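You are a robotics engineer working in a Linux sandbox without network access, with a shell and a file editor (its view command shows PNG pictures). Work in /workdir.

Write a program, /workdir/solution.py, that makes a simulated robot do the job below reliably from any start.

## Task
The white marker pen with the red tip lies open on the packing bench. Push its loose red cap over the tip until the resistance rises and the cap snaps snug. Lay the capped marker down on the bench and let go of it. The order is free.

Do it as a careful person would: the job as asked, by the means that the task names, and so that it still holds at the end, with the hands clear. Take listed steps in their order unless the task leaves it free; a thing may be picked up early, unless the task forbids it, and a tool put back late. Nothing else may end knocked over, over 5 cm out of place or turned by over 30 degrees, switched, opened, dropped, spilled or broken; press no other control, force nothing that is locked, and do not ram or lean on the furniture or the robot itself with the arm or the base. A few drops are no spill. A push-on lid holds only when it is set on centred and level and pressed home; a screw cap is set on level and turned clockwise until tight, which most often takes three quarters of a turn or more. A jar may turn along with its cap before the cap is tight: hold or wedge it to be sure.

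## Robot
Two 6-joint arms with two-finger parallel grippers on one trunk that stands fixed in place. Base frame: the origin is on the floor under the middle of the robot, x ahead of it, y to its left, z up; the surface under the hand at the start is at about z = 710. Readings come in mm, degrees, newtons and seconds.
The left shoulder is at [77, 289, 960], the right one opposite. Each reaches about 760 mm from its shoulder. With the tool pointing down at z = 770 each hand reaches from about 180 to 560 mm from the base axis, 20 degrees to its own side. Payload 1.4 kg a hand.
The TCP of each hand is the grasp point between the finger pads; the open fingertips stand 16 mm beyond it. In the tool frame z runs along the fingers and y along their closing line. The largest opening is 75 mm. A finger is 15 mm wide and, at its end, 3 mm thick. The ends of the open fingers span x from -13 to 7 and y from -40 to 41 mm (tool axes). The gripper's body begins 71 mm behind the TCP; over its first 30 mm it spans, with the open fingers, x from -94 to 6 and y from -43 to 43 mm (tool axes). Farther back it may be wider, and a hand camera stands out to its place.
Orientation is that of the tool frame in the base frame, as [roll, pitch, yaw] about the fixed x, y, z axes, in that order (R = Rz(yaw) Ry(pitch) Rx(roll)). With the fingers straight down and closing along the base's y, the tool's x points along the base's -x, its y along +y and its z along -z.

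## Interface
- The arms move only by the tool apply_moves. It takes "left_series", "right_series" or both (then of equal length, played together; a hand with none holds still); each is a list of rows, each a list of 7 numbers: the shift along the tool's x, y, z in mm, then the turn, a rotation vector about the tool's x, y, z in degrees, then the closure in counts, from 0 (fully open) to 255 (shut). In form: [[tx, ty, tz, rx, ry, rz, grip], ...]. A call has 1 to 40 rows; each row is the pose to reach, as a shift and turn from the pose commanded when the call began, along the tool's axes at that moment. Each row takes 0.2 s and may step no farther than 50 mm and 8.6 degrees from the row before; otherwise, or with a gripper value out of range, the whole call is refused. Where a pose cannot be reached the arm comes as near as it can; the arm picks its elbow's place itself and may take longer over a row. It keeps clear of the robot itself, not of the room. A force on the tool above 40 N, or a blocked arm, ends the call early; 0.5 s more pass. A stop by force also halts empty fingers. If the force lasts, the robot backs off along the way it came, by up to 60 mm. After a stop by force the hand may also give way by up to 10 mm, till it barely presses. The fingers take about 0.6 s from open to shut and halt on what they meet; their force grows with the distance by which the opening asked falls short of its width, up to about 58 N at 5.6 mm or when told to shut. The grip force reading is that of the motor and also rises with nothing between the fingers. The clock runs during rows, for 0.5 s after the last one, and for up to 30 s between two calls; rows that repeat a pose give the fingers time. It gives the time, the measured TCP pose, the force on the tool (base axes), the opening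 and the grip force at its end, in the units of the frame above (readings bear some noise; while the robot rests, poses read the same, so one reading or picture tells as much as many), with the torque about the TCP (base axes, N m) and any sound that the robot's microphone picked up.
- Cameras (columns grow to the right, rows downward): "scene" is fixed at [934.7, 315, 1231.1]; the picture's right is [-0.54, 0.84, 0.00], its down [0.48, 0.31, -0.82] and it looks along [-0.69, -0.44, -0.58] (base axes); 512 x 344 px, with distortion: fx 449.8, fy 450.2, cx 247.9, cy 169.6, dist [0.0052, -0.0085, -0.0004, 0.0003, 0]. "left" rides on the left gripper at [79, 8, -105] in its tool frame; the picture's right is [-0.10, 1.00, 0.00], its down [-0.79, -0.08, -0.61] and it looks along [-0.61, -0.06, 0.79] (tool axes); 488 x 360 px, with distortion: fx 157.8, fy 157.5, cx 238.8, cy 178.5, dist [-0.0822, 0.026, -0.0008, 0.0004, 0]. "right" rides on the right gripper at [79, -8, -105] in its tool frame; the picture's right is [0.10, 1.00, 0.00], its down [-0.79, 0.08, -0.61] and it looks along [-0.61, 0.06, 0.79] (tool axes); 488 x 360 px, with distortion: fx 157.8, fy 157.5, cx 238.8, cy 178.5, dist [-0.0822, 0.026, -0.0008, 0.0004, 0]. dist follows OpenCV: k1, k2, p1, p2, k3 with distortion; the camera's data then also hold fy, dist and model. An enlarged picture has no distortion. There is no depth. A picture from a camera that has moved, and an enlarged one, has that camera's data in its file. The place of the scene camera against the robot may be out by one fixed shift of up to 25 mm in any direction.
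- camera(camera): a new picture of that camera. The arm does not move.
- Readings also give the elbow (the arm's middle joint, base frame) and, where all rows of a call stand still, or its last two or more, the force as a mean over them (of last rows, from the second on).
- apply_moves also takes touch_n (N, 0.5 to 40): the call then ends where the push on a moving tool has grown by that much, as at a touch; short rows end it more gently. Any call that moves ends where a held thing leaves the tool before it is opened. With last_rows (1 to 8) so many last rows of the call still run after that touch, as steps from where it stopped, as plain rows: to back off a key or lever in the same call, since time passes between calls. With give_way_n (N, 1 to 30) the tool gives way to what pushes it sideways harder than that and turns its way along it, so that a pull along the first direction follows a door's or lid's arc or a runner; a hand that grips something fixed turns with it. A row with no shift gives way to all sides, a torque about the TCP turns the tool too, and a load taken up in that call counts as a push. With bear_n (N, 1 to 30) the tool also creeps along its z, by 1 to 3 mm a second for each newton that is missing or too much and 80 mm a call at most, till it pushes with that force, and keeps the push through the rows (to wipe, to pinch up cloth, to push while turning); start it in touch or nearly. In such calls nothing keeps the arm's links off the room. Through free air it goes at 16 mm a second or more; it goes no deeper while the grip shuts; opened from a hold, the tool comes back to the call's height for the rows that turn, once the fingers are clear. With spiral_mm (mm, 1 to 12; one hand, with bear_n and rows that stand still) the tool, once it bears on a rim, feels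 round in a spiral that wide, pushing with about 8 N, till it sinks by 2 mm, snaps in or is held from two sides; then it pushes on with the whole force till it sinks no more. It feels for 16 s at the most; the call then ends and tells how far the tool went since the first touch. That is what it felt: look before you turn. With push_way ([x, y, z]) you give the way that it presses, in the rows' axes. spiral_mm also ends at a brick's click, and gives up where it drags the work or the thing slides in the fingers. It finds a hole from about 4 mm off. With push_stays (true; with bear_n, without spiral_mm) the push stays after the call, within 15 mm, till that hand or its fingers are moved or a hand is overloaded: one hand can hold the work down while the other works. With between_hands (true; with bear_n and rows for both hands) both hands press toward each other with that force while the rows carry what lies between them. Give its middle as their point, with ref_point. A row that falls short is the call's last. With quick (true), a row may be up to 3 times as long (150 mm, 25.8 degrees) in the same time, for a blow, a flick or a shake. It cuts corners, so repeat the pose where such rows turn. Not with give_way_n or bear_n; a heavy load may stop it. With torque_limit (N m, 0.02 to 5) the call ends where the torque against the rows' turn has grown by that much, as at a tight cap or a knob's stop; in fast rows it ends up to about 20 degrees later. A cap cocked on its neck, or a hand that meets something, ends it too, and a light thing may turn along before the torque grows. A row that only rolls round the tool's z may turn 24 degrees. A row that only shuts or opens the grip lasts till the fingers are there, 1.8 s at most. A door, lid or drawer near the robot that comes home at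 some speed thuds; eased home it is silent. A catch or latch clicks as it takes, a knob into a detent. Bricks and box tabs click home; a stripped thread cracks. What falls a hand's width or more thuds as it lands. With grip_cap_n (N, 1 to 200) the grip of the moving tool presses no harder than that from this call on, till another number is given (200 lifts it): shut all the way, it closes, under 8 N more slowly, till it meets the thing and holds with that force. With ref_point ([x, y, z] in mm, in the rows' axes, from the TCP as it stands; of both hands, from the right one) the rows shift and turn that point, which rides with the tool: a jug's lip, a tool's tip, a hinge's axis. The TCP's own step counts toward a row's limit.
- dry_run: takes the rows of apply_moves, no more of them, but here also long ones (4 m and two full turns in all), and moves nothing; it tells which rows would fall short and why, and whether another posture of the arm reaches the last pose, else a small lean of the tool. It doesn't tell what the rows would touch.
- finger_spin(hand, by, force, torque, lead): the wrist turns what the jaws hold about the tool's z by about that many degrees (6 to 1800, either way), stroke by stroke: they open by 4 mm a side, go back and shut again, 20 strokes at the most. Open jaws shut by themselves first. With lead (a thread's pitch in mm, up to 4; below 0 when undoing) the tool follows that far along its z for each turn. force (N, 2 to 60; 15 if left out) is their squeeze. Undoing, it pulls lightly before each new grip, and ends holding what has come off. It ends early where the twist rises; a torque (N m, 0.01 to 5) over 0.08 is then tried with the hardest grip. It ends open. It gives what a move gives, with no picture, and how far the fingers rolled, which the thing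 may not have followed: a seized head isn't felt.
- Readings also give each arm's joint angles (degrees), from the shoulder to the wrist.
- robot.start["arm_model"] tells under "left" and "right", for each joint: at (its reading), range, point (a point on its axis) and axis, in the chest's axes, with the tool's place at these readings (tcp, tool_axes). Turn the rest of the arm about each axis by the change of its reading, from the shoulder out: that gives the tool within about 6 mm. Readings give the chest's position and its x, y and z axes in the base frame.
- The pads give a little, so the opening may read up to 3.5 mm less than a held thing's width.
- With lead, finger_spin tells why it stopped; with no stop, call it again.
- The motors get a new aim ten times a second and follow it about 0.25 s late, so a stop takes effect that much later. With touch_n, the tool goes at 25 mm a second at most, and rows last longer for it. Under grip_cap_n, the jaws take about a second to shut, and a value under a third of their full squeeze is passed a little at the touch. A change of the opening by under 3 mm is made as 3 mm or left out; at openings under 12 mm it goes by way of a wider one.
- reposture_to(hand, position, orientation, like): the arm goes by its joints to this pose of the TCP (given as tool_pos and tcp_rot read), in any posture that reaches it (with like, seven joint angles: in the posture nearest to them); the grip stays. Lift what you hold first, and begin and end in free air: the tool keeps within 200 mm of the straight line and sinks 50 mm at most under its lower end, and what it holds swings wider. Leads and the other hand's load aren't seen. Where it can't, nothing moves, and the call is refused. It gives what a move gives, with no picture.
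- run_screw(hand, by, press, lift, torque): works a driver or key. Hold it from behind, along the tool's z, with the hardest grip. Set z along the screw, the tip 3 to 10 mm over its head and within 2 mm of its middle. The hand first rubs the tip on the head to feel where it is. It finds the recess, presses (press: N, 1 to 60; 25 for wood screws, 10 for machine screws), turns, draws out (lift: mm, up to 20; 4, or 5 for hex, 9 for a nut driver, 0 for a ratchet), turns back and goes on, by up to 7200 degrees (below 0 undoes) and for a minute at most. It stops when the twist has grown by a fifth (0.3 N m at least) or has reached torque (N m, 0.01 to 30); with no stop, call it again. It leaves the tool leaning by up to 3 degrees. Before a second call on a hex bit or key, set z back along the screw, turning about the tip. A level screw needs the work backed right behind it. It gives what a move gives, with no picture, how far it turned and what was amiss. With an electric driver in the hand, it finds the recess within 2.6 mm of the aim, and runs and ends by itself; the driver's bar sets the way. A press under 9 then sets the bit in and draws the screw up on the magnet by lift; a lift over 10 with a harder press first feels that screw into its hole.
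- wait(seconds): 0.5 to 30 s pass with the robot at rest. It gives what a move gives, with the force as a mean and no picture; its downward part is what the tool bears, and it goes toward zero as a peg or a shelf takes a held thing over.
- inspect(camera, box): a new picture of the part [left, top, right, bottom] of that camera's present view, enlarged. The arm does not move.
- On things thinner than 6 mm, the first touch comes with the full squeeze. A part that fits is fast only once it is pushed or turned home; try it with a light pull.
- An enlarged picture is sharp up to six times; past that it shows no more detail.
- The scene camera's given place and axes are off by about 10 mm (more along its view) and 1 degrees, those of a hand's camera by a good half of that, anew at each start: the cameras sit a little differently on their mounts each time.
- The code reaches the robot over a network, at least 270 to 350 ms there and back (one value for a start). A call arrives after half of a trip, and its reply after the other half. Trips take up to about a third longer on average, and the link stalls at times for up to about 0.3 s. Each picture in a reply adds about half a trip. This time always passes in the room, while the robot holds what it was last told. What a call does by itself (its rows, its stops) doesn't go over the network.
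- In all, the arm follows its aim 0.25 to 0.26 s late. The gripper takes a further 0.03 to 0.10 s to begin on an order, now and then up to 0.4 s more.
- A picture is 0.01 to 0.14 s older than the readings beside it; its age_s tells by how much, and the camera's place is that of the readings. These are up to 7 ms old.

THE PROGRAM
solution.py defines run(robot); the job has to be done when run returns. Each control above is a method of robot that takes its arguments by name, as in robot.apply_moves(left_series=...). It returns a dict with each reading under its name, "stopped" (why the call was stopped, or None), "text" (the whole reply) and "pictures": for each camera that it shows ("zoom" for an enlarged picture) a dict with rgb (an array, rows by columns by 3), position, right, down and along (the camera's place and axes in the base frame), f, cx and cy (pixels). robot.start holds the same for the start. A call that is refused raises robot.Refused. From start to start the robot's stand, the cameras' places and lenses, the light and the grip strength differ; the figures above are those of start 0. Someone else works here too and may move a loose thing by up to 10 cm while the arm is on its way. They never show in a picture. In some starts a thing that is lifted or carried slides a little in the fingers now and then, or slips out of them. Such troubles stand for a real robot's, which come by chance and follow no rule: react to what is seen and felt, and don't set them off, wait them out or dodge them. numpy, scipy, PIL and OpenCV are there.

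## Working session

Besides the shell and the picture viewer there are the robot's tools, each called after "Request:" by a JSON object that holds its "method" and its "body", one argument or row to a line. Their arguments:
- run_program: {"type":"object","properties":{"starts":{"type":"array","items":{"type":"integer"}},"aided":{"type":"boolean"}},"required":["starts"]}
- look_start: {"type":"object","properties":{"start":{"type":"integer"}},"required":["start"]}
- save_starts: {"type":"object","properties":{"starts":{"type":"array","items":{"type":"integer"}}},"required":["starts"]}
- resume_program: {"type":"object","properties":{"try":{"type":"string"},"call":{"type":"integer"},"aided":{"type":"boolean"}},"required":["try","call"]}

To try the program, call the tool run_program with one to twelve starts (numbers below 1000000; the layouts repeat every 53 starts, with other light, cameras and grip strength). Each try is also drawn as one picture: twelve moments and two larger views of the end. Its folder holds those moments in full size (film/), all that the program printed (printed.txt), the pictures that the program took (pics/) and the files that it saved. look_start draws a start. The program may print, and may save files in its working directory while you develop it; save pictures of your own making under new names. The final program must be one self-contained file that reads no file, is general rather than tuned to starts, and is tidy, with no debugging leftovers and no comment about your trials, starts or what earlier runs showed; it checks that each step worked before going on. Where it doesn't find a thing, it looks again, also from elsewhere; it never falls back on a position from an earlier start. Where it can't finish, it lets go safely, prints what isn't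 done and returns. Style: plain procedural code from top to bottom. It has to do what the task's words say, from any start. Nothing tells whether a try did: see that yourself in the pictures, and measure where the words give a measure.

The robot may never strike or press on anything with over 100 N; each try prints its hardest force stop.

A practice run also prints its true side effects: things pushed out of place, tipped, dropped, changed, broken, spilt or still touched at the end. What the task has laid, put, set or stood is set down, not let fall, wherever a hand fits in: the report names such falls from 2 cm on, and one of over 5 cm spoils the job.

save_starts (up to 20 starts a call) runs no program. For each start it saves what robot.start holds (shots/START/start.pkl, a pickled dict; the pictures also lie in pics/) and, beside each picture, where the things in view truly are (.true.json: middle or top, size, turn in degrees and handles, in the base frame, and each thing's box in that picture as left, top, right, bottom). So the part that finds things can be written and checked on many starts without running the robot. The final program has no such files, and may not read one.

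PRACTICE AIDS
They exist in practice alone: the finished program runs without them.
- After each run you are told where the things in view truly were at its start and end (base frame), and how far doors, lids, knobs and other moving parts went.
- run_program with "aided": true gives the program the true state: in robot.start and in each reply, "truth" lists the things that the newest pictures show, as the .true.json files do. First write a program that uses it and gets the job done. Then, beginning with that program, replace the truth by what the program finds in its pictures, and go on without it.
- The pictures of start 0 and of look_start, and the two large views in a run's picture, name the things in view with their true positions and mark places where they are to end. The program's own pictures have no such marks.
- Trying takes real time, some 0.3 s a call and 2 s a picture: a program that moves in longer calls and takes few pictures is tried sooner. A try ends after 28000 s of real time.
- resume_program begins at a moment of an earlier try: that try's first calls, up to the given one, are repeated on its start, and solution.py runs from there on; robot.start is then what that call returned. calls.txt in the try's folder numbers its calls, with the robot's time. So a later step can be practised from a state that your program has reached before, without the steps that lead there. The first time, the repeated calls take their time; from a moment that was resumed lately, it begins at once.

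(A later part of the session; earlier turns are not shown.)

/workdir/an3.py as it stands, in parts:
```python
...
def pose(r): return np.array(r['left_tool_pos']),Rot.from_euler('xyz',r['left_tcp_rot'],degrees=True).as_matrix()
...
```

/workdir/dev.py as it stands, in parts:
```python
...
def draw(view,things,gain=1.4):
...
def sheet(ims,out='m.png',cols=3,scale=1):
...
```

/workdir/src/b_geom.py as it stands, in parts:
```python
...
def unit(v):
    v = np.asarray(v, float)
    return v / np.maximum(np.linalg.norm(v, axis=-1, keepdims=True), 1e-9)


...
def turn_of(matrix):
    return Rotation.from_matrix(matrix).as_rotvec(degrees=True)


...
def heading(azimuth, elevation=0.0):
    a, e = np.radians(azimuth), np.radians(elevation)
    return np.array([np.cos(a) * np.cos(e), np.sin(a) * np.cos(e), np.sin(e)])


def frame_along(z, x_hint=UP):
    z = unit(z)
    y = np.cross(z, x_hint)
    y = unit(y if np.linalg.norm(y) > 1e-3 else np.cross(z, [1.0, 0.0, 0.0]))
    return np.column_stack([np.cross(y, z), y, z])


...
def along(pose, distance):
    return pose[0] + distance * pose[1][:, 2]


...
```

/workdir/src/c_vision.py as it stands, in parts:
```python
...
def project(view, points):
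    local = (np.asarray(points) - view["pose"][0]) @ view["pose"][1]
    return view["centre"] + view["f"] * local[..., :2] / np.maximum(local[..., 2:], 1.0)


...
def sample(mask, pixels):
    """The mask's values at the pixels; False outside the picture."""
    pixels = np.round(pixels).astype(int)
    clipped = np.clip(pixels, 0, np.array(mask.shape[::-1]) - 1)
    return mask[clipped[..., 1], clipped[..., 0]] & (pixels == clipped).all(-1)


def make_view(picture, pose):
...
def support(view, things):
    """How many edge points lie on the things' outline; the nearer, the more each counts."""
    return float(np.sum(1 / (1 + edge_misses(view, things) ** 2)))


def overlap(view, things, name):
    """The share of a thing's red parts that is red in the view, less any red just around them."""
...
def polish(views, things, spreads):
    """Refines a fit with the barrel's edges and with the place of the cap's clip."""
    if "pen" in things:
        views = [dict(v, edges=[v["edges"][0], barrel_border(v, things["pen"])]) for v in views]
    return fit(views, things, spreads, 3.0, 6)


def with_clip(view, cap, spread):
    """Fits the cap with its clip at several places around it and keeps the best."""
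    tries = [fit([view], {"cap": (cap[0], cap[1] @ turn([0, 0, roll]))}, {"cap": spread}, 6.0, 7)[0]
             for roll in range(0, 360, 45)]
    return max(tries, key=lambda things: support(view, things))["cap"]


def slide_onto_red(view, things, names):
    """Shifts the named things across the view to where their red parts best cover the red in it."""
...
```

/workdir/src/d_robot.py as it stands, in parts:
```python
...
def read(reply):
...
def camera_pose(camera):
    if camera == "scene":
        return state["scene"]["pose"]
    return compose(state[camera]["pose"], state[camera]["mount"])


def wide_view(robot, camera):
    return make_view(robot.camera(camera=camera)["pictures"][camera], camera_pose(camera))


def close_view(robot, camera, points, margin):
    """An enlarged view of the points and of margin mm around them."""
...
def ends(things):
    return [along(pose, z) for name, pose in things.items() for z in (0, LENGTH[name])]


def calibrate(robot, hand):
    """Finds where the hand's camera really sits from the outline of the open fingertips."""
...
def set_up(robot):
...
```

```bash
cd /workdir && cat src/d_robot.py; cat dev.py; cat t4.py
```

```text
# ---------------------------------------------------------------- moving

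STIFFNESS = np.array([80.0, 80.0, 80.0, 10.0, 10.0, 10.0])   # of each joint, N m per radian
PLAY = np.array([0.15, 0.55, 0.3, 0.35, 0.3, 0.3])           # how far friction makes each joint trail

# Balls (centre in the tool frame, radius) that enclose fingers, camera, rack and motor.
HAND_BALLS = np.array([[0, 0, 4, 12], [-12, 0, -22, 24], [-30, 0, -52, 40], [86, 0, -114, 16], [45, 0, -120, 10],
                       [-78, 32, -80, 20], [-78, -32, -80, 20], [-10, 32, -80, 20], [-10, -32, -80, 20],
                       [-44, 0, -120, 42], [-44, 0, -166, 45]], float)


def read(reply):
    for hand in HANDS:
        arm = state[hand]
        rotation = Rotation.from_euler("xyz", reply[hand + "_tcp_rot"], degrees=True).as_matrix()
        arm["pose"] = np.array(reply[hand + "_tool_pos"], float), rotation
        arm["q"] = solve_joints(hand, [arm["pose"]], np.array(reply[hand + "_joint angles"])[JOINTS], 3)[0][0]
        arm["width"] = reply[hand + "_width"]
        arm["force"] = np.array(reply[hand + "_wrist_force"])
    return reply


def balls(hand, q):
    """Centres (for each row of joint angles) and radii of balls around the hand, the arm and what it holds."""
    position, rotation, _, points = forward(hand, q)
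    local, radii = HAND_BALLS[:, :3], HAND_BALLS[:, 3]
    for name, pose in state[hand]["holds"].items():
        local = np.vstack([local, [along(pose, z) for z in np.linspace(8, LENGTH[name] - 8, 5)]])
        radii = np.r_[radii, [9.0] * 5]
    forearm = np.stack([points[:, 2] + share * (points[:, 3] - points[:, 2]) for share in (0.25, 0.5, 0.75, 1)], 1)
    return (np.concatenate([forearm, position[:, None] + local @ rotation.transpose(0, 2, 1)], 1),
            np.r_[[42.0] * 4, radii])


def height(hand, q, without=()):
    """Height of the lowest part over the bench."""
    centres, radii = balls(hand, q)
    return np.delete(centres[..., 2] - radii, list(without), 1).min(1) - BENCH_Z


def room_between(q_left, q_right):
    """Least distance between the two arms, for every pair of their rows of joint angles."""
    (a, a_radii), (b, b_radii) = balls("left", q_left), balls("right", q_right)
    distances = np.linalg.norm(a[:, None, :, None] - b[None, :, None], axis=-1) - a_radii[:, None] - b_radii
    return distances.min((2, 3))


def joint_margin(hand, q):
    """Distance to the nearest joint limit; the elbow's limit is the stretched arm."""
    low, high = state[hand]["range"]
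    return np.minimum(q - low - [0, 0, 12, 0, 0, 0], high - q).min(-1)


def play_rows(robot, paths, **options):
    """Sends joint commands, a list of equal length for each moving hand, as rows of tool poses."""
    for first in range(0, len(next(iter(paths.values()))), 40):
        series = {}
        for hand, path in paths.items():
            arm = state[hand]
            back = inverse(pose_at(hand, arm["q"] + arm["lead"]))
            steps = [compose(back, pose) for pose in zip(*forward(hand, path[first:first + 40])[:2])]
            series[hand + "_series"] = [[*map(float, p), *map(float, turn_of(r)), arm["grip"]] for p, r in steps]
        reply = read(robot.apply_moves(**series, **options))
        for hand, path in paths.items():
            state[hand]["lead"] = path[:first + 40][-1] - state[hand]["q"]
        if reply["stopped"]:
            for hand in paths:
                state[hand]["lead"] = np.zeros(6)
            return False
    return True


def spread_out(hand, stations, pace):
    """Joint commands through the stations, about pace mm apart and slower at both ends."""
    fine = np.vstack([np.linspace(a, b, 20, endpoint=False) for a, b in zip(stations, stations[1:])] + [stations[-1]])
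    position, rotation = forward(hand, fine)[:2]
    turns = np.linalg.norm(turn_of(rotation[1:] @ rotation[:-1].transpose(0, 2, 1)), axis=1)
    lengths = np.maximum(np.linalg.norm(np.diff(position, axis=0), axis=1), 5 * turns)
    way = np.r_[0, np.cumsum(lengths + 1e-6)]
    share = np.linspace(0, 1, int(np.ceil(1.3 * way[-1] / pace)) + 1)[1:]
    share -= 0.3 * np.sin(2 * np.pi * share) / (2 * np.pi)
    return np.column_stack([np.interp(share * way[-1], way, joint) for joint in fine.T])


def move(robot, hand, stations, pace=25.0, **options):
    """Moves through free air along joint stations, taking up each joint's play first."""
    arm = state[hand]
    arm["lead"] = np.clip(arm["lead"], -PLAY, PLAY)
    before = arm["q"]
    last_leg = stations[-1] - (stations[-2] if len(stations) > 1 else before)
    lead = np.where(np.abs(last_leg) > 0.06, np.sign(last_leg) * PLAY, arm["lead"])
    path = np.vstack([before, spread_out(hand, [before, *stations], pace), stations[-1]]) + lead
    arrived = play_rows(robot, {hand: path}, **options)
    if arrived:
        follows = (arm["q"] - before) * np.sign(last_leg) > 0.1
        arm["lead"] = np.where(follows, lead, arm["lead"])
    return arrived


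def joints_for(hand, pose):
    return solve_joints(hand, [pose], state[hand]["q"])[0][0]


def reach(robot, hand, pose, tolerance=3.0, tries=3, pace=15.0):
    """Goes to a nearby pose and corrects until the readings agree with it."""
    q = joints_for(hand, pose)
    for _ in range(tries):
        if not move(robot, hand, [q], pace):
            return False
        if np.linalg.norm(state[hand]["pose"][0] - pose_at(hand, q)[0]) < tolerance:
            break
    return True


def raised(hand, q, clearance):
    position, rotation = pose_at(hand, q)
    rise = max(0.0, clearance - height(hand, q)[0])
    return solve_joints(hand, [(position + rise * UP, rotation)], q)[0][0]


def travel(robot, hand, q, clearance=60.0):
    """Goes to a far posture: up from the bench, across, and down again."""
    now = state[hand]["q"]
    for extra in range(0, 160, 20):
        stations = [raised(hand, end, clearance + extra) for end in (now, q)]
        if height(hand, np.linspace(*stations, 15)).min() > clearance - 8:
            break
    return move(robot, hand, stations + [q] * bool(np.abs(q - stations[1]).max() > 0.5))


def set_grip(robot, hand, opening, force=200, rows=3):
    state[hand]["grip"] = int(round(255 * (1 - opening / FULL_OPENING)))
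    command = state[hand]["q"] + state[hand]["lead"]
    play_rows(robot, {hand: np.tile(command, (rows, 1))}, grip_cap_n=force)


# ---------------------------------------------------------------- cameras

def picture_pose(picture):
    axes = np.array([picture["right"], picture["down"], picture["along"]]).T
    return np.array(picture["position"], float), Rotation.from_matrix(axes).as_matrix()


def camera_pose(camera):
    if camera == "scene":
        return state["scene"]["pose"]
    return compose(state[camera]["pose"], state[camera]["mount"])


def wide_view(robot, camera):
    return make_view(robot.camera(camera=camera)["pictures"][camera], camera_pose(camera))


def close_view(robot, camera, points, margin):
    """An enlarged view of the points and of margin mm around them."""
    lens, pose = state[camera]["lens"], camera_pose(camera)
    local = (np.array(points) - pose[0]) @ pose[1]
    local = np.vstack([local + [x * margin, y * margin, 0] for x in (-1, 1) for y in (-1, 1)])
    flat = np.clip(local[:, :2] / np.maximum(local[:, 2:], 20), -1.5, 1.5)
    square = (flat ** 2).sum(1, keepdims=True)
    k1, k2 = lens.get("dist", (0, 0))[:2]
    pixels = [lens["cx"], lens["cy"]] + lens["f"] * flat * (1 + k1 * square + k2 * square ** 2)
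    size = np.array(lens["rgb"].shape[1::-1])
    half = size * np.clip((np.ptp(pixels, axis=0) / size).max(), 1 / 6, 1) / 2
    middle = np.clip((pixels.min(0) + pixels.max(0)) / 2, half, size - half)
    box = [int(round(v)) for v in (*(middle - half), *(middle + half))]
    return make_view(robot.inspect(camera=camera, box=box)["pictures"]["zoom"], pose)


def ends(things):
    return [along(pose, z) for name, pose in things.items() for z in (0, LENGTH[name])]


def calibrate(robot, hand):
    """Finds where the hand's camera really sits from the outline of the open fingertips."""
    arm = state[hand]
    tips = [arm["pose"][0] + arm["pose"][1] @ [5, side * FULL_OPENING / 2, 10] for side in (-1, 1)]
    view = dict(close_view(robot, hand, tips, 22), pose=arm["mount"])
    brightness = cv2.GaussianBlur(view["rgb"].max(2).astype(np.float32), (0, 0), 1.0)
    view["edges"][0] = border(view["rgb"], (brightness < 0.5 * np.percentile(brightness, 60)) & ~view["red"])
    tries = [fit([view], {"open fingers": (np.array([x, 0.0, -x]), np.eye(3))}, {"open fingers": (5, 0.3, 0.3)},
                 15.0)[0] for x in (0, -5, 5)]
    best = max(tries, key=lambda things: support(view, things))
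    if support(view, best) < 0.25 * len(view["edges"][0][0]) or np.linalg.norm(best["open fingers"][0]) > 18:
        return False
    arm["mount"] = compose(inverse(best["open fingers"]), arm["mount"])
    return True


def set_up(robot):
    state.clear()
    for hand in HANDS:
        state[hand] = dict(load_arm(robot.start, hand), lead=np.zeros(6), grip=0, holds={})
    read(robot.start)
    pictures = robot.start["pictures"]
    state["scene"] = {"lens": pictures["scene"], "pose": picture_pose(pictures["scene"])}
    for hand in HANDS:
        state[hand]["lens"] = pictures[hand]
        state[hand]["mount"] = compose(inverse(state[hand]["pose"]), picture_pose(pictures[hand]))
import pickle, json, glob, os, time
exec(''.join(open(f).read() for f in sorted(glob.glob('/workdir/src/*.py'))))
np.set_printoptions(precision=2,suppress=True,linewidth=200)
def basepose(c):
    return np.array(c['position']), Rotation.from_matrix(np.array([c['right'],c['down'],c['along']]).T).as_matrix()
def draw(view,things,gain=1.4):
    H,W=view['rgb'].shape[:2]
    im=(255*(view['rgb'][:,:,::-1]/255.)**(1/gain)).astype(np.uint8).copy()
    px=np.stack(np.meshgrid(np.arange(W),np.arange(H)),-1).reshape(-1,2).astype(float)
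    if things:
        r,w=outline_distances(view,things,px)
        for d,col in ((r,(0,255,0)),(w,(255,128,0))):
            m=(d.reshape(H,W)<0).astype(np.uint8)
            im[(m-cv2.erode(m,np.ones((3,3),np.uint8)))>0]=col
    for p in view['points']: im[int(round(p[1])),int(round(p[0]))]=(255,0,255)
    return im
def sheet(ims,out='m.png',cols=3,scale=1):
    o=[]
    for a in ims:
        c=np.zeros((360,512,3),np.uint8); c[:a.shape[0],:a.shape[1]]=a[:360,:512]; o.append(c)
    while len(o)%cols: o.append(np.zeros_like(o[0]))
    m=np.vstack([np.hstack(o[i:i+cols]) for i in range(0,len(o),cols)])
    if scale!=1: m=cv2.resize(m,None,fx=scale,fy=scale,interpolation=cv2.INTER_AREA if scale<1 else cv2.INTER_NEAREST)
    cv2.imwrite('/workdir/'+out,m)
exec(open('dev.py').read())
class Fake:
    def __init__(s,start,z): s.start=start; s.z=z
    def inspect(s,camera,box): s.box=box; return s.z[camera]
ims=[]
for s in [0,2,3,4,5,6,7,8]:
    L=pickle.load(open(f'runs/006_start{s}/log.pkl','rb'))
    rb=Fake(L[0][1],{'left':L[1][1],'right':L[2][1]}); set_up(rb)
    for h in HANDS:
        m=state[h]['mount']; t=time.time()
        ok=calibrate(rb,h); print(s,h,ok,rb.box,m[0],state[h]['mount'][0]-[79.3,8 if h=='left' else -8,-105],turn_of(state[h]['mount'][1]@m[1].T),round(time.time()-t,2))
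```

```bash
cd /workdir && cat t3.py; python3 t3.py 2>&1 | tail -30; python3 t4.py; cat lib0.py; cat asm.py; nproc; free -g
```

```text
exec(open('dev.py').read())
from scipy.optimize import least_squares
def mount(h):
    s=1 if h=='left' else -1
    return np.array([79.3,8.*s,-105.]), frame_along([-.609,-.0595*s,.791],[-.0975*s,.995,0])
def dark(rgb):
    v=cv2.GaussianBlur(rgb.max(2).astype(np.float32),(0,0),1.0)
    return v<0.5*np.percentile(v,60)
data=[]
for s in [0,2,3,4,5,6,7,8]:
    L=pickle.load(open(f'runs/006_start{s}/log.pkl','rb'))
    for h in HANDS:
        vs=[]
        for t,r in L:
            if t.endswith(h):
                z=r['pictures']['zoom']; v=make_view(z,mount(h))
                p,n=edge_points(z['rgb'],dark(z['rgb'])&~v['red'],900)
                w=75 if '75' in t else L[3][1][h+'_width']
                top=[project(v,[6,sg*w/2,16]) for sg in (-1,1)]
                k=np.zeros(len(p),bool)
                for tp in top:
                    near=np.abs(p[:,0]-tp[0])<60*v['f']/560
                    inner=n[:,0]*(244-tp[0])>0
                    t0=p[near&(np.abs(p[:,1]-tp[1])<40*v['f']/560),1].min()
                    k|=near&(p[:,1]<t0+np.where(inner,90,42)*v['f']/560)&(p[:,1]>=t0)
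                v['points'],v['normals']=p[k],n[k]; vs.append((v,w))
        data.append((h,vs))
def part(m,w,sg):
    xa,y0,th,xc,xd,yd,ye,zb=m
    P=np.array([[xa,y0,16],[xa+.3,y0+th,zb],[xc,y0,16],[xd,yd,-30],[6.5,yd,-30],[6.5,ye,-30]])
    P[:,1]=sg*(P[:,1]+w/2); return P
I=(np.zeros(3),np.eye(3))
def res(x):
    m=x[:8]; o=[]
    for (h,vs),c in zip(data,x[8:].reshape(-1,6)):
        M=mount(h); M=nudge(M,c,M[0])
        for v,w in vs:
            u=dict(v,pose=M)
            o.append(np.minimum(*[hull_distance(u,I,part(m,w,sg),v['points']) for sg in (-1,1)]))
        o.append(c/np.array([3,3,3,.4,.4,.4]))
    return np.concatenate(o)
x0=np.r_[[5,0,2.5,-4,-35,1,10,15.5],np.zeros(6*len(data))]

x=x0.copy()
npri=np.concatenate([np.r_[np.zeros(sum(len(v['points']) for v,w in vs)),np.ones(6)] for h,vs in data])>0
for sc in [30,20,10,6,4,2,2,1,1,1,1,1]:
    r=res(x); J=np.column_stack([(res(x+.05*e)-r)/.05 for e in np.eye(len(x))])
    w=np.where(npri,1,1/(1+(r/sc)**2)**2/(2*sc)**2)
    P=np.zeros(len(x)); P[:8]=1/np.array([2,2,2,3,6,2,3,1])**2
    x-=np.linalg.solve(J.T@(w[:,None]*J)+np.diag(P),J.T@(w*r)+P*(x-x0))
print(x[:8]); c=x[8:].reshape(-1,6); print(c); print(c.mean(0),c.std(0)); print(np.percentile(res(x),[5,25,50,75,95]))
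Traceback (most recent call last):
  File "/workdir/t3.py", line 17, in <module>
    p,n=edge_points(z['rgb'],dark(z['rgb'])&~v['red'],900)
        ^^^^^^^^^^^
NameError: name 'edge_points' is not defined
0 left True [171, 115, 306, 214] [  79.31    8.18 -105.56] [-5.59  3.31 -0.95] [-0.05  0.05 -0.01] 0.07
0 right True [172, 117, 307, 216] [  80.36   -8.61 -104.22] [-1.36  3.67 -6.46] [-0.07  0.04  0.05] 0.07
2 left True [172, 116, 307, 215] [  79.67    7.73 -105.14] [-4.24 -4.44  9.3 ] [0.   0.04 0.06] 0.07
2 right True [172, 115, 308, 215] [  78.96   -9.41 -104.22] [ 4.69 -0.39 -2.65] [-0.02  0.04 -0.04] 0.07
3 left True [172, 115, 307, 215] [  79.41    7.66 -105.34] [ 5.2  -2.   -1.19] [-0.11  0.02  0.1 ] 0.07
3 right True [172, 115, 307, 215] [  78.48   -8.79 -104.55] [ 4.85  2.01 -0.43] [-0.08  0.05  0.07] 0.06
4 left True [173, 115, 307, 214] [  79.45    7.25 -105.86] [ 1.72 -2.47  4.51] [ 0.06  0.04 -0.09] 0.07
4 right True [170, 113, 306, 214] [  77.13   -7.47 -104.53] [-1.14 -0.46 -4.35] [ 0.14  0.05 -0.05] 0.07
5 left True [172, 115, 307, 214] [  79.28    8.06 -105.52] [ 8.19 -0.99 -6.44] [-0.08  0.04  0.06] 0.06
5 right True [172, 117, 307, 216] [  80.45   -9.   -104.37] [-8.63 -6.69  5.66] [-0.05  0.    0.04] 0.06
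6 left True [172, 115, 307, 214] [  78.98    7.51 -105.1 ] [ 8.62 -2.97  2.83] [-0.14  0.06  0.13] 0.07
6 right True [169, 115, 304, 215] [  79.1    -6.63 -104.51] [-1.44  1.58  1.43] [-0.06  0.05  0.11] 0.11
7 left True [172, 114, 308, 214] [  78.96    7.21 -105.08] [ 3.64 -2.93 -4.49] [ 0.11  0.04 -0.05] 0.1
7 right True [169, 114, 305, 214] [  78.78   -6.56 -104.55] [ 3.19 -1.4   2.25] [ 0.16  0.04 -0.05] 0.07
8 left True [172, 115, 307, 214] [  78.88    7.76 -105.45] [ 1.28 -5.83  2.7 ] [ 0.19 -0.01 -0.15] 0.07
8 right True [169, 116, 305, 216] [  79.72   -6.59 -104.4 ] [ 5.06 -2.85  0.26] [ 0.04  0.02 -0.03] 0.07
import numpy as np, pickle
from scipy.spatial.transform import Rotation as Rot
np.set_printoptions(precision=1, suppress=True, linewidth=160)
S = {}
LOG = []
def note(r, tag=''):
    if 'left_tool_pos' in r: S['r'] = r
    LOG.append((tag, {k: v for k, v in r.items()}))
    return r
def pose(h):
    r = S['r']
    return np.array(r[h+'_tool_pos']), Rot.from_euler('xyz', r[h+'_tcp_rot'], degrees=True).as_matrix()
def Rtool(az, tilt, roll=0):
    return Rot.from_euler('z',az,degrees=True).as_matrix()@Rot.from_euler('x',roll,degrees=True).as_matrix()@Rot.from_euler('y',-tilt,degrees=True).as_matrix()@np.diag([-1.,1,-1])
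GRIP = {'left': 0, 'right': 0}
def show(h, tag=''):
    r = S['r']
    print(tag, h, 't', r['t'], r[h+'_tool_pos'], r[h+'_tcp_rot'], 'F', r[h+'_wrist_force'], 'w', r[h+'_width'], r[h+'_gripper_force'], 'q', r[h+'_joint angles'], 'stop', r['stopped'])
def go(robot, h, p1, R1, step=25, turn=6, hold=1, **kw):
    p0, R0 = pose(h)
    d = R0.T@(np.array(p1)-p0); w = Rot.from_matrix(R0.T@R1).as_rotvec(degrees=True)
    n = int(max(1, np.ceil(np.linalg.norm(d)/step), np.ceil(np.linalg.norm(w)/turn)))
    n = min(n, 40-hold)
    rows = [[*map(float, d*(i+1)/n), *map(float, w*(i+1)/n), GRIP[h]] for i in range(n)]
    rows += [rows[-1]]*hold
    r = note(robot.apply_moves(**{h+'_series': rows}, **kw), 'go')
    p, R = pose(h)
    show(h, 'go')
    print('   err', p-p1, Rot.from_matrix(R@R1.T).as_rotvec(degrees=True))
    return r
def grip(robot, h, g, **kw):
    GRIP[h] = g
    r = note(robot.apply_moves(**{h+'_series': [[0,0,0,0,0,0,g]]*3}, **kw), 'grip')
    show(h, 'grip')
    return r
def project(c, P):
    d = np.array(P, float)-c['position']
    x, y = d@c['right']/(d@c['along']), d@c['down']/(d@c['along'])
    k = c.get('dist')
    if k is not None:
        r2 = x*x+y*y; s = 1+k[0]*r2+k[1]*r2*r2
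        x, y = x*s, y*s
    return np.array([c['cx']+c['f']*x, c['cy']+c.get('fy', c['f'])*y])
def truth(r, name):
    for t in r.get('truth', []):
        if t['name'] == name: return t
def dump():
    pickle.dump(LOG, open('log.pkl', 'wb'))
def zoom(robot, cam, c, P, hw):
    u, v = project(c, P)
    H, W = c['rgb'].shape[:2]; hh = hw*H/W
    u = min(max(u, hw), W-hw); v = min(max(v, hh), H-hh)
    return note(robot.inspect(camera=cam, box=[int(u-hw), int(v-hh), int(u+hw), int(v+hh)]), 'zoom '+cam)
def snap(robot, cam):
    return note(robot.camera(camera=cam), 'cam '+cam)['pictures'][cam]
import pickle
exec(open('src/a_head.py').read()+open('src/b_geom.py').read())
np.set_printoptions(precision=2,suppress=True,linewidth=200)
D=pickle.load(open('shots/0/start.pkl','rb'))
for h in HANDS: state[h]=load_arm(D,h)
seed=[30,50,90,0,90,0]
def inhand(d,p0): return (np.array(p0,float),frame_along(d,[0,1,0]))
tL,tR=48,25
d=np.array([-np.cos(np.radians(tL)),0,np.sin(np.radians(tL))]); m=np.array([np.sin(np.radians(tR)),0,np.cos(np.radians(tR))])
TL=inhand(d,np.array([0,0,8])+d*45)   # shoulder
TR=inhand(m,m*30)
CAM=np.array([86,0,-114])
res=[]
for J in [(420,40,810),(500,40,810),(560,40,810)]:
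  for az in range(-130,-49,20):
    for el in (-20,0,15,30,45):
        a=heading(az,el); out={}
        for h,T,sg in (('left',TL,1),('right',TR,-1)):
            rolls=np.arange(-180,180,10)
            poses=[compose((np.array(J,float),frame_along(sg*a)@turn([0,0,r])),inverse(T)) for r in rolls]
            q,e=solve_joints(h,poses,seed,40)
            p,R,Jc,pts=forward(h,q)
            lo,hi=state[h]['range']; marg=np.minimum(q-lo,hi-q).min(1)
            lever=np.einsum('nij,ni->nj',Jc,np.c_[np.tile(a,(len(q),1)),np.cross(J-p,a)])
            cam=p+R@CAM
            low=np.min([cam[:,2]-14,(p+R@[-94,45,-80])[:,2],(p+R@[-94,-45,-80])[:,2],(p+R@[6,45,-80])[:,2],(p+R@[6,-45,-80])[:,2],pts[:,3,2]-40,pts[:,4,2]-40],0)-710
            ok=(e<.5)&(marg>15)&(low>25)&(q[:,2]>35)
            cd=cam-J; cd=unit(cd-np.outer(cd@a,a)); cel=np.degrees(np.arcsin(cd[:,2]))
            out[h]=[(np.linalg.norm(lever[i,3:]),rolls[i],cel[i],cd[i,0],q[i].round(0),lever[i].round(0),low[i]) for i in np.where(ok)[0]]
        if out['left'] and out['right']:
            l=min(out['left'],key=lambda x:x[0]); r=max(out['right'],key=lambda x:x[2])
            print(J,az,el,'L lev %.0f roll %d camel %.0f'%l[:3],l[4],l[5][3:],'| R lev %.0f roll %d camel %.0f camx %.1f'%r[:4],r[4],r[5][3:],'low %.0f'%r[6])
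2
               total        used        free      shared  buff/cache   available
Mem:               3           0           3           0           0           3
Swap:              0           0           0
```

View /workdir/start0/pics/000_scene.png

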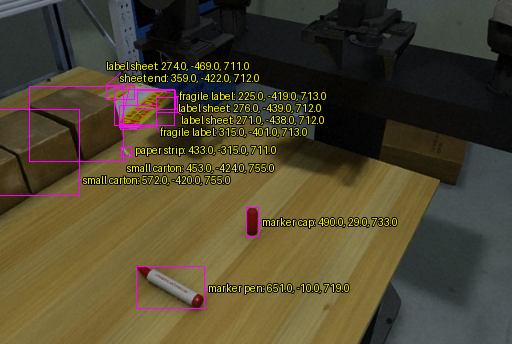

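```bash
cd /workdir && python3 - <<'E'
s=open('dev.py').read()
s=s.replace("""    for p in view['points']: im[int(round(p[1])),int(round(p[0]))]=(255,0,255)""","""    for pts,_ in view['edges']:
        for p in pts: im[int(round(p[1])),int(round(p[0]))]=(255,0,255)""")
open('dev.py','w').write(s)
E
cat > t4.py <<'E'
exec(open('dev.py').read())
class Fake:
    def __init__(s,start,z): s.start=start; s.z=z
    def inspect(s,camera,box): s.box=box; return s.z[camera]
ims=[]
_fit=fit
def fit(views,*a,**k):
    r=_fit(views,*a,**k); LAST.append((views[0],r[0])); return r
for s in [0,2,3,4,5,6,7,8]:
    L=pickle.load(open(f'runs/006_start{s}/log.pkl','rb'))
    rb=Fake(L[0][1],{'left':L[1][1],'right':L[2][1]}); set_up(rb)
    for h in HANDS:
        LAST=[]
        m=state[h]['mount']; t=time.time()
        ok=calibrate(rb,h); print(s,h,ok,state[h]['mount'][0]-[79.3,8 if h=='left' else -8,-105],turn_of(state[h]['mount'][1]@m[1].T),[round(support(v,t)) for v,t in LAST],len(LAST[0][0]['edges'][0][0]))
        if (s,h) in ((2,'left'),(5,'right'),(3,'left')):
            v,t=max(LAST,key=lambda x:support(*x)); ims.append(draw(v,t))
sheet(ims)
E
python3 t4.py
```

```text
0 left True [-5.59  3.31 -0.95] [-0.05  0.05 -0.01] [103, 103, 103] 229
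0 right True [-1.36  3.67 -6.46] [-0.07  0.04  0.05] [79, 79, 60] 179
2 left True [-4.24 -4.44  9.3 ] [0.   0.04 0.06] [102, 49, 102] 208
2 right True [ 4.69 -0.39 -2.65] [-0.02  0.04 -0.04] [100, 100, 100] 220
3 left True [ 5.2  -2.   -1.19] [-0.11  0.02  0.1 ] [136, 136, 136] 245
3 right True [ 4.85  2.01 -0.43] [-0.08  0.05  0.07] [101, 101, 101] 224
4 left True [ 1.72 -2.47  4.51] [ 0.06  0.04 -0.09] [133, 133, 133] 241
4 right True [-1.14 -0.46 -4.35] [ 0.14  0.05 -0.05] [97, 97, 93] 245
5 left True [ 8.19 -0.99 -6.44] [-0.08  0.04  0.06] [96, 96, 50] 183
5 right True [-8.63 -6.69  5.66] [-0.05  0.    0.04] [43, 42, 81] 197
6 left True [ 8.62 -2.97  2.83] [-0.14  0.06  0.13] [102, 102, 64] 213
6 right True [-1.44  1.58  1.43] [-0.06  0.05  0.11] [103, 103, 102] 210
7 left True [ 3.64 -2.93 -4.49] [ 0.11  0.04 -0.05] [100, 100, 99] 206
7 right True [ 3.19 -1.4   2.25] [ 0.16  0.04 -0.05] [95, 95, 95] 237
8 left True [ 1.28 -5.83  2.7 ] [ 0.19 -0.01 -0.15] [130, 130, 129] 239
8 right True [ 5.06 -2.85  0.26] [ 0.04  0.02 -0.03] [103, 103, 103] 227
```

View /workdir/m.png

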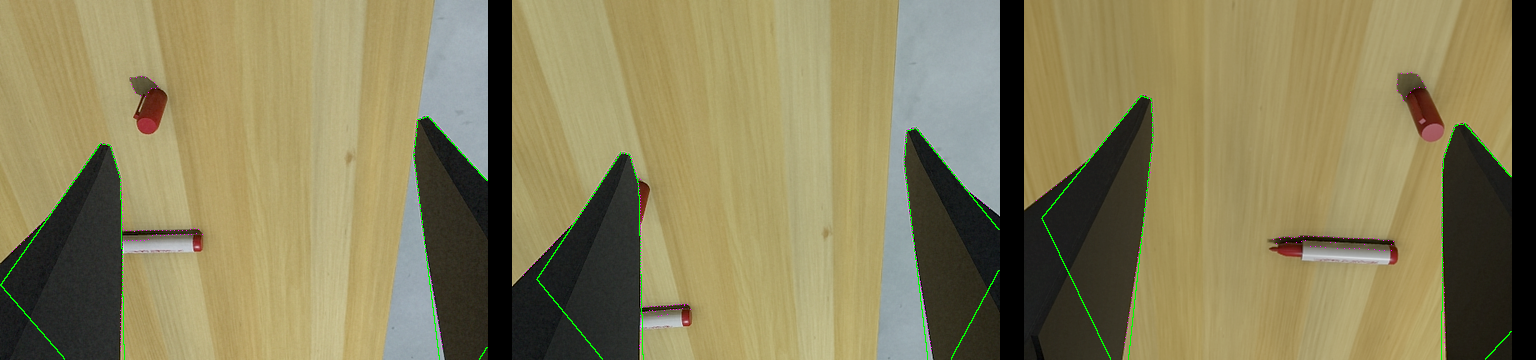

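```bash
cd /workdir && cat > src/e_find.py <<'E'


# ---------------------------------------------------------------- finding things on the bench

SEARCH_AREA = np.array([[150.0, -450.0], [950.0, 450.0]])
FLIP = np.diag([1.0, -1.0, -1.0])


def on_plane(view, pixel, z):
    direction = ray(view, pixel)
    return view["pose"][0] + direction * (z - view["pose"][0][2]) / min(direction[2], -0.05)


def middle_of(name, pose):
    return along(pose, LENGTH[name] / 2)


def red_spots(view):
    """Pixel, area in square mm and place on the bench of each red patch of a likely size."""
    _, _, stats, centres = cv2.connectedComponentsWithStats(view["red"].astype(np.uint8))
    spots = []
    for pixel, count in zip(centres[1:], stats[1:, cv2.CC_STAT_AREA]):
        place = on_plane(view, pixel, BENCH_Z + PEN_RADIUS)
        area = count * ((place - view["pose"][0]) @ view["pose"][1][:, 2] / view["f"]) ** 2
        if 25 < area < 2500 and (place[:2] > SEARCH_AREA[0]).all() and (place[:2] < SEARCH_AREA[1]).all():
            spots.append((pixel, area, place))
    return sorted(spots, key=lambda spot: -spot[1])[:30]


def guesses(view, name):
    """Rough poses: a pen is white between two red patches, a cap is one patch, standing or lying."""
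    spots, poses = red_spots(view), []
    if name == "pen":
        white = cv2.dilate(view["white"].astype(np.uint8), np.ones((3, 3))) > 0
        for (a, _, butt), (b, _, tip) in itertools.permutations(spots, 2):
            span = np.linalg.norm(tip - butt)
            if 60 < span < 160 and sample(white, np.linspace(a, b, 24)[6:18]).mean() > 0.6:
                butt = view["pose"][0] + (butt - view["pose"][0]) * 97 / span
                axis = unit(tip - on_plane(view, a, tip[2]))
                poses.append((butt - 3 * axis, frame_along(axis)))
    else:
        for pixel, area, place in spots:
            if area > 170:
                upright = on_plane(view, pixel, BENCH_Z + CAP_LENGTH / 2)
                axes = [(upright, -UP), (upright, UP)] + [(place, heading(a)) for a in range(0, 360, 20)]
                poses += [(middle - CAP_LENGTH / 2 * axis, frame_along(axis)) for middle, axis in axes]
    return sorted(poses, key=lambda pose: -overlap(view, {name: pose}, name))


def refine(view, name, pose):
    spread = (15, 5, 0.1)
    things = fit([view], {name: pose}, {name: spread})[0]
    if name == "cap":
        return with_clip(view, things["cap"], (5, 3, 20))
    return polish([view], things, {name: spread})[0][name]


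def convincing(view, things, name):
    if name == "pen":
        barrel = project(view, [along(things["pen"], z) for z in np.linspace(15, SHOULDER - 5, 20)])
        white = cv2.dilate(view["white"].astype(np.uint8), np.ones((9, 9))) > 0
        return overlap(view, things, name) > 0.55 and sample(white, barrel).mean() > 0.4
    return overlap(view, things, name) > 0.72


def sight(robot, camera, name):
    """Searches one camera's whole view for a thing on the bench. Gives its pose or None."""
    wide, visited = wide_view(robot, camera), []
    for rough in guesses(wide, name):
        place = middle_of(name, rough)
        if len(visited) == 4 or any(np.linalg.norm(place - other) < 35 for other in visited):
            continue
        visited.append(place)
        view = close_view(robot, camera, ends({name: rough}), 30)
        near = [pose for pose in guesses(view, name) if np.linalg.norm(middle_of(name, pose) - place) < 45]
        upright = [pose for pose in near if abs(pose[1][2, 2]) > 0.9][:2]
        lying = [pose for pose in near if abs(pose[1][2, 2]) < 0.9][:6]
        fitted = [refine(view, name, pose) for pose in upright + lying]
        fitted = [pose for pose in fitted if convincing(view, {name: pose}, name)
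                  and abs(middle_of(name, pose)[2] - BENCH_Z - 15) < 70]
        if fitted:
            return max(fitted, key=lambda pose: support(view, {name: pose}))
    return None


def track(robot, camera, name, pose):
    """Measures a thing again close to where it is expected. Gives its pose or None."""
    view = close_view(robot, camera, ends({name: pose}), 22)
    spreads = {name: (8, 3, 10)}
    tries = [fit([view], things, spreads, 20.0)[0] for things in ({name: pose}, slide_onto_red(view, {name: pose}, [name]))]
    things = polish([view], max(tries, key=lambda things: support(view, things)), spreads)[0]
    return things[name] if convincing(view, things, name) else None
E
cat > t5.py <<'E'
exec(open('dev.py').read())
# wide-view guesses on saved starts
for s in range(40):
    D=pickle.load(open(f'shots/{s}/start.pkl','rb'))
    class R: start=D
    set_up(R)
    tr={}
    for f in glob.glob(f'shots/{s}/pics/*.true.json'):
        J=json.load(open(f))
        for t in (J if isinstance(J,list) else J['things']):
            if t['name'].startswith('marker'): tr[t['name'][-3:]]=np.array(t.get('middle',t.get('top')))
    out=[]
    for cam in ('scene','left','right'):
        v=make_view(D['pictures'][cam],camera_pose(cam))
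        for name in ('pen','cap'):
            t=time.time(); g=guesses(v,name); vis=[]
            for p in g:
                m=middle_of(name,p)
                if all(np.linalg.norm(m-o)>35 for o in vis): vis.append(m)
            d=[np.linalg.norm((m-tr[name])[:2]) for m in vis]
            k=[i for i,x in enumerate(d) if x<60]
            out.append('%s %s %s/%d %3s %.1fs'%(cam[0],name,k[0] if k else '-',len(d),'%.0f'%d[k[0]] if k else '',time.time()-t))
    print(s,' | '.join(out))
E
python3 t5.py
```

```text
Traceback (most recent call last):
  File "/workdir/t5.py", line 20, in <module>
    d=[np.linalg.norm((m-tr[name])[:2]) for m in vis]
                       ~^~~~~~~~~
TypeError: unsupported operand type(s) for -: 'float' and 'NoneType'
```

```bash
cd /workdir && python3 -c "
import json,glob
f=sorted(glob.glob('shots/0/pics/*.true.json'))[-1]; J=json.load(open(f)); print(f,type(J)); print([t for t in (J if isinstance(J,list) else J['things']) if 'marker' in t['name']])"
```

```text
shots/0/pics/000_scene.true.json <class 'dict'>
[{'name': 'marker pen', 'centre': [651.0, -10.0, 719.0], 'size': [18.0, 18.0, 119.0], 'yaw': 180.0, 'tilt': 90, 'foot_top_z': [709.0, 729.0], 'box': [136, 266, 204, 308]}, {'name': 'marker cap', 'centre': [490.0, 29.0, 733.0], 'size': [18.0, 20.0, 46.0], 'yaw': 180.0, 'tilt': 0, 'foot_top_z': [710.0, 756.0], 'box': [246, 207, 258, 236]}]
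```

```bash
cd /workdir && sed -i "s/t.get('middle',t.get('top'))/t['centre']/" t5.py && python3 t5.py
```

```text
0 s pen 0/1   6 0.0s | s cap 0/3  31 0.1s | l pen -/0     0.0s | l cap 0/2  23 0.0s | r pen -/0     0.0s | r cap 0/3  21 0.1s
1 s pen 0/1  21 0.0s | s cap 0/2  15 0.1s | l pen -/0     0.0s | l cap 0/2  16 0.0s | r pen -/4     0.2s | r cap 0/3   8 0.1s
2 s pen 0/1  11 0.0s | s cap 0/6   9 0.1s | l pen -/0     0.0s | l cap 0/2  14 0.0s | r pen -/0     0.0s | r cap 0/5  33 0.1s
3 s pen 0/1  15 0.0s | s cap 0/2  31 0.1s | l pen -/0     0.0s | l cap -/1     0.0s | r pen -/0     0.0s | r cap 0/3  14 0.1s
4 s pen 0/1  14 0.0s | s cap 0/4  16 0.1s | l pen -/0     0.0s | l cap 0/1  18 0.0s | r pen -/0     0.0s | r cap 0/4  11 0.1s
5 s pen 0/1  16 0.0s | s cap 0/2  21 0.0s | l pen -/0     0.0s | l cap 0/1   3 0.0s | r pen -/0     0.0s | r cap 0/4  22 0.1s
6 s pen 0/1  19 0.0s | s cap 0/4  14 0.1s | l pen 0/1  27 0.0s | l cap 0/5  34 0.1s | r pen -/0     0.0s | r cap 0/5   6 0.2s
7 s pen 0/1  42 0.0s | s cap 0/3  30 0.1s | l pen -/0     0.0s | l cap 0/1  25 0.0s | r pen -/5     0.1s | r cap -/5     0.1s
8 s pen 0/1  14 0.0s | s cap 0/5   8 0.1s | l pen -/0     0.0s | l cap 0/2  27 0.0s | r pen -/0     0.0s | r cap 0/5  10 0.1s
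9 s pen 0/1  35 0.0s | s cap 0/3   6 0.1s | l pen -/0     0.0s | l cap 0/2  34 0.0s | r pen -/0     0.0s | r cap 0/4  36 0.1s
10 s pen 0/3  13 0.0s | s cap 0/5  17 0.1s | l pen 0/1  10 0.0s | l cap 0/2   7 0.0s | r pen -/8     0.1s | r cap -/5     0.1s
11 s pen 0/1  19 0.0s | s cap 0/2  42 0.0s | l pen -/0     0.0s | l cap 0/2   6 0.0s | r pen -/0     0.0s | r cap 0/3  11 0.1s
12 s pen 0/1  11 0.0s | s cap 0/5  10 0.1s | l pen -/0     0.0s | l cap 0/1  11 0.0s | r pen -/0     0.0s | r cap -/3     0.1s
13 s pen 0/1  14 0.0s | s cap 0/3  33 0.1s | l pen -/0     0.0s | l cap 0/3  22 0.1s | r pen -/0     0.0s | r cap 0/5   5 0.1s
14 s pen 0/1  22 0.0s | s cap 0/5  27 0.1s | l pen -/0     0.0s | l cap 0/2  36 0.0s | r pen -/0     0.0s | r cap 0/3  13 0.1s
15 s pen 0/1  21 0.0s | s cap 0/4  23 0.1s | l pen -/0     0.0s | l cap -/0     0.0s | r pen -/0     0.0s | r cap 0/3  40 0.1s
16 s pen 0/1  29 0.0s | s cap 0/5  26 0.1s | l pen -/0     0.0s | l cap 0/3   7 0.1s | r pen -/4     0.1s | r cap -/3     0.1s
17 s pen 0/1   4 0.0s | s cap 0/2   8 0.0s | l pen -/0     0.0s | l cap 0/1  24 0.0s | r pen -/0     0.0s | r cap 0/3  18 0.1s
18 s pen 0/1  18 0.0s | s cap 0/3  24 0.0s | l pen -/0     0.0s | l cap 0/3  10 0.0s | r pen -/0     0.0s | r cap 0/5   6 0.1s
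19 s pen 0/1  19 0.0s | s cap 0/4   4 0.1s | l pen -/0     0.0s | l cap 0/3  12 0.1s | r pen -/0     0.0s | r cap 0/4   5 0.1s
20 s pen 0/1  29 0.0s | s cap 0/2  40 0.0s | l pen -/0     0.0s | l cap 0/1  17 0.0s | r pen -/0     0.0s | r cap 0/4   8 0.1s
21 s pen 0/1  11 0.0s | s cap 0/6  10 0.1s | l pen -/0     0.0s | l cap 0/2  28 0.0s | r pen -/0     0.0s | r cap 0/4  16 0.1s
22 s pen 0/1  12 0.0s | s cap 0/3  42 0.1s | l pen -/0     0.0s | l cap 0/1  10 0.0s | r pen -/4     0.2s | r cap 0/3  59 0.1s
23 s pen 0/1  14 0.0s | s cap 0/4  18 0.1s | l pen -/0     0.0s | l cap 0/1  21 0.0s | r pen -/0     0.0s | r cap 0/4  33 0.2s
24 s pen 0/1   7 0.0s | s cap 0/3  30 0.1s | l pen -/0     0.0s | l cap -/1     0.0s | r pen -/0     0.0s | r cap 2/4  52 0.1s
25 s pen 0/1  19 0.0s | s cap 0/2   9 0.0s | l pen -/0     0.0s | l cap 0/1  16 0.0s | r pen -/5     0.1s | r cap 0/5  13 0.1s
26 s pen 0/1  11 0.0s | s cap 0/5  38 0.1s | l pen -/0     0.0s | l cap 0/2  18 0.0s | r pen -/0     0.0s | r cap 0/3  21 0.0s
27 s pen 0/1   7 0.0s | s cap 0/5  19 0.1s | l pen -/0     0.0s | l cap 0/2   8 0.0s | r pen -/0     0.0s | r cap 0/3  15 0.1s
28 s pen 0/1  13 0.0s | s cap 0/2   6 0.0s | l pen -/0     0.0s | l cap 0/2  16 0.0s | r pen -/0     0.0s | r cap 0/2  47 0.1s
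29 s pen 0/1  10 0.0s | s cap 0/3  37 0.1s | l pen -/0     0.0s | l cap 0/1  12 0.0s | r pen -/0     0.0s | r cap 0/5  24 0.1s
30 s pen 0/1  13 0.0s | s cap 0/5  17 0.1s | l pen -/0     0.0s | l cap 0/2  22 0.0s | r pen -/0     0.0s | r cap 0/4  17 0.2s
31 s pen 0/1  29 0.0s | s cap 0/2  29 0.1s | l pen -/0     0.0s | l cap 0/1  11 0.0s | r pen -/0     0.0s | r cap 0/4   7 0.1s
32 s pen 0/1  23 0.0s | s cap 0/5  10 0.1s | l pen -/0     0.0s | l cap 0/2  17 0.0s | r pen -/0     0.0s | r cap 0/4   8 0.2s
33 s pen 0/1  26 0.0s | s cap 0/3  18 0.1s | l pen -/0     0.0s | l cap 0/1  14 0.0s | r pen -/5     0.3s | r cap 0/5  55 0.2s
34 s pen 0/1  10 0.0s | s cap 0/4  19 0.1s | l pen -/0     0.0s | l cap 0/2   6 0.0s | r pen -/0     0.0s | r cap 0/3  17 0.1s
35 s pen 0/1  14 0.0s | s cap 0/5  25 0.1s | l pen -/0     0.0s | l cap 0/2  22 0.1s | r pen -/0     0.0s | r cap 0/4  18 0.2s
36 s pen 0/1  17 0.0s | s cap 0/3   1 0.1s | l pen -/0     0.0s | l cap 0/1  17 0.0s | r pen -/0     0.0s | r cap 0/5  28 0.1s
37 s pen 0/1   8 0.0s | s cap 0/5  17 0.1s | l pen -/0     0.0s | l cap 0/3  25 0.1s | r pen -/0     0.0s | r cap 0/3  18 0.1s
38 s pen 0/1  26 0.0s | s cap -/3     0.1s | l pen -/0     0.0s | l cap 0/2  10 0.0s | r pen -/0     0.0s | r cap 0/5   5 0.2s
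39 s pen 0/1  13 0.0s | s cap 0/5  16 0.1s | l pen -/0     0.0s | l cap 0/1  17 0.0s | r pen -/0     0.0s | r cap 0/5  46 0.1s
```

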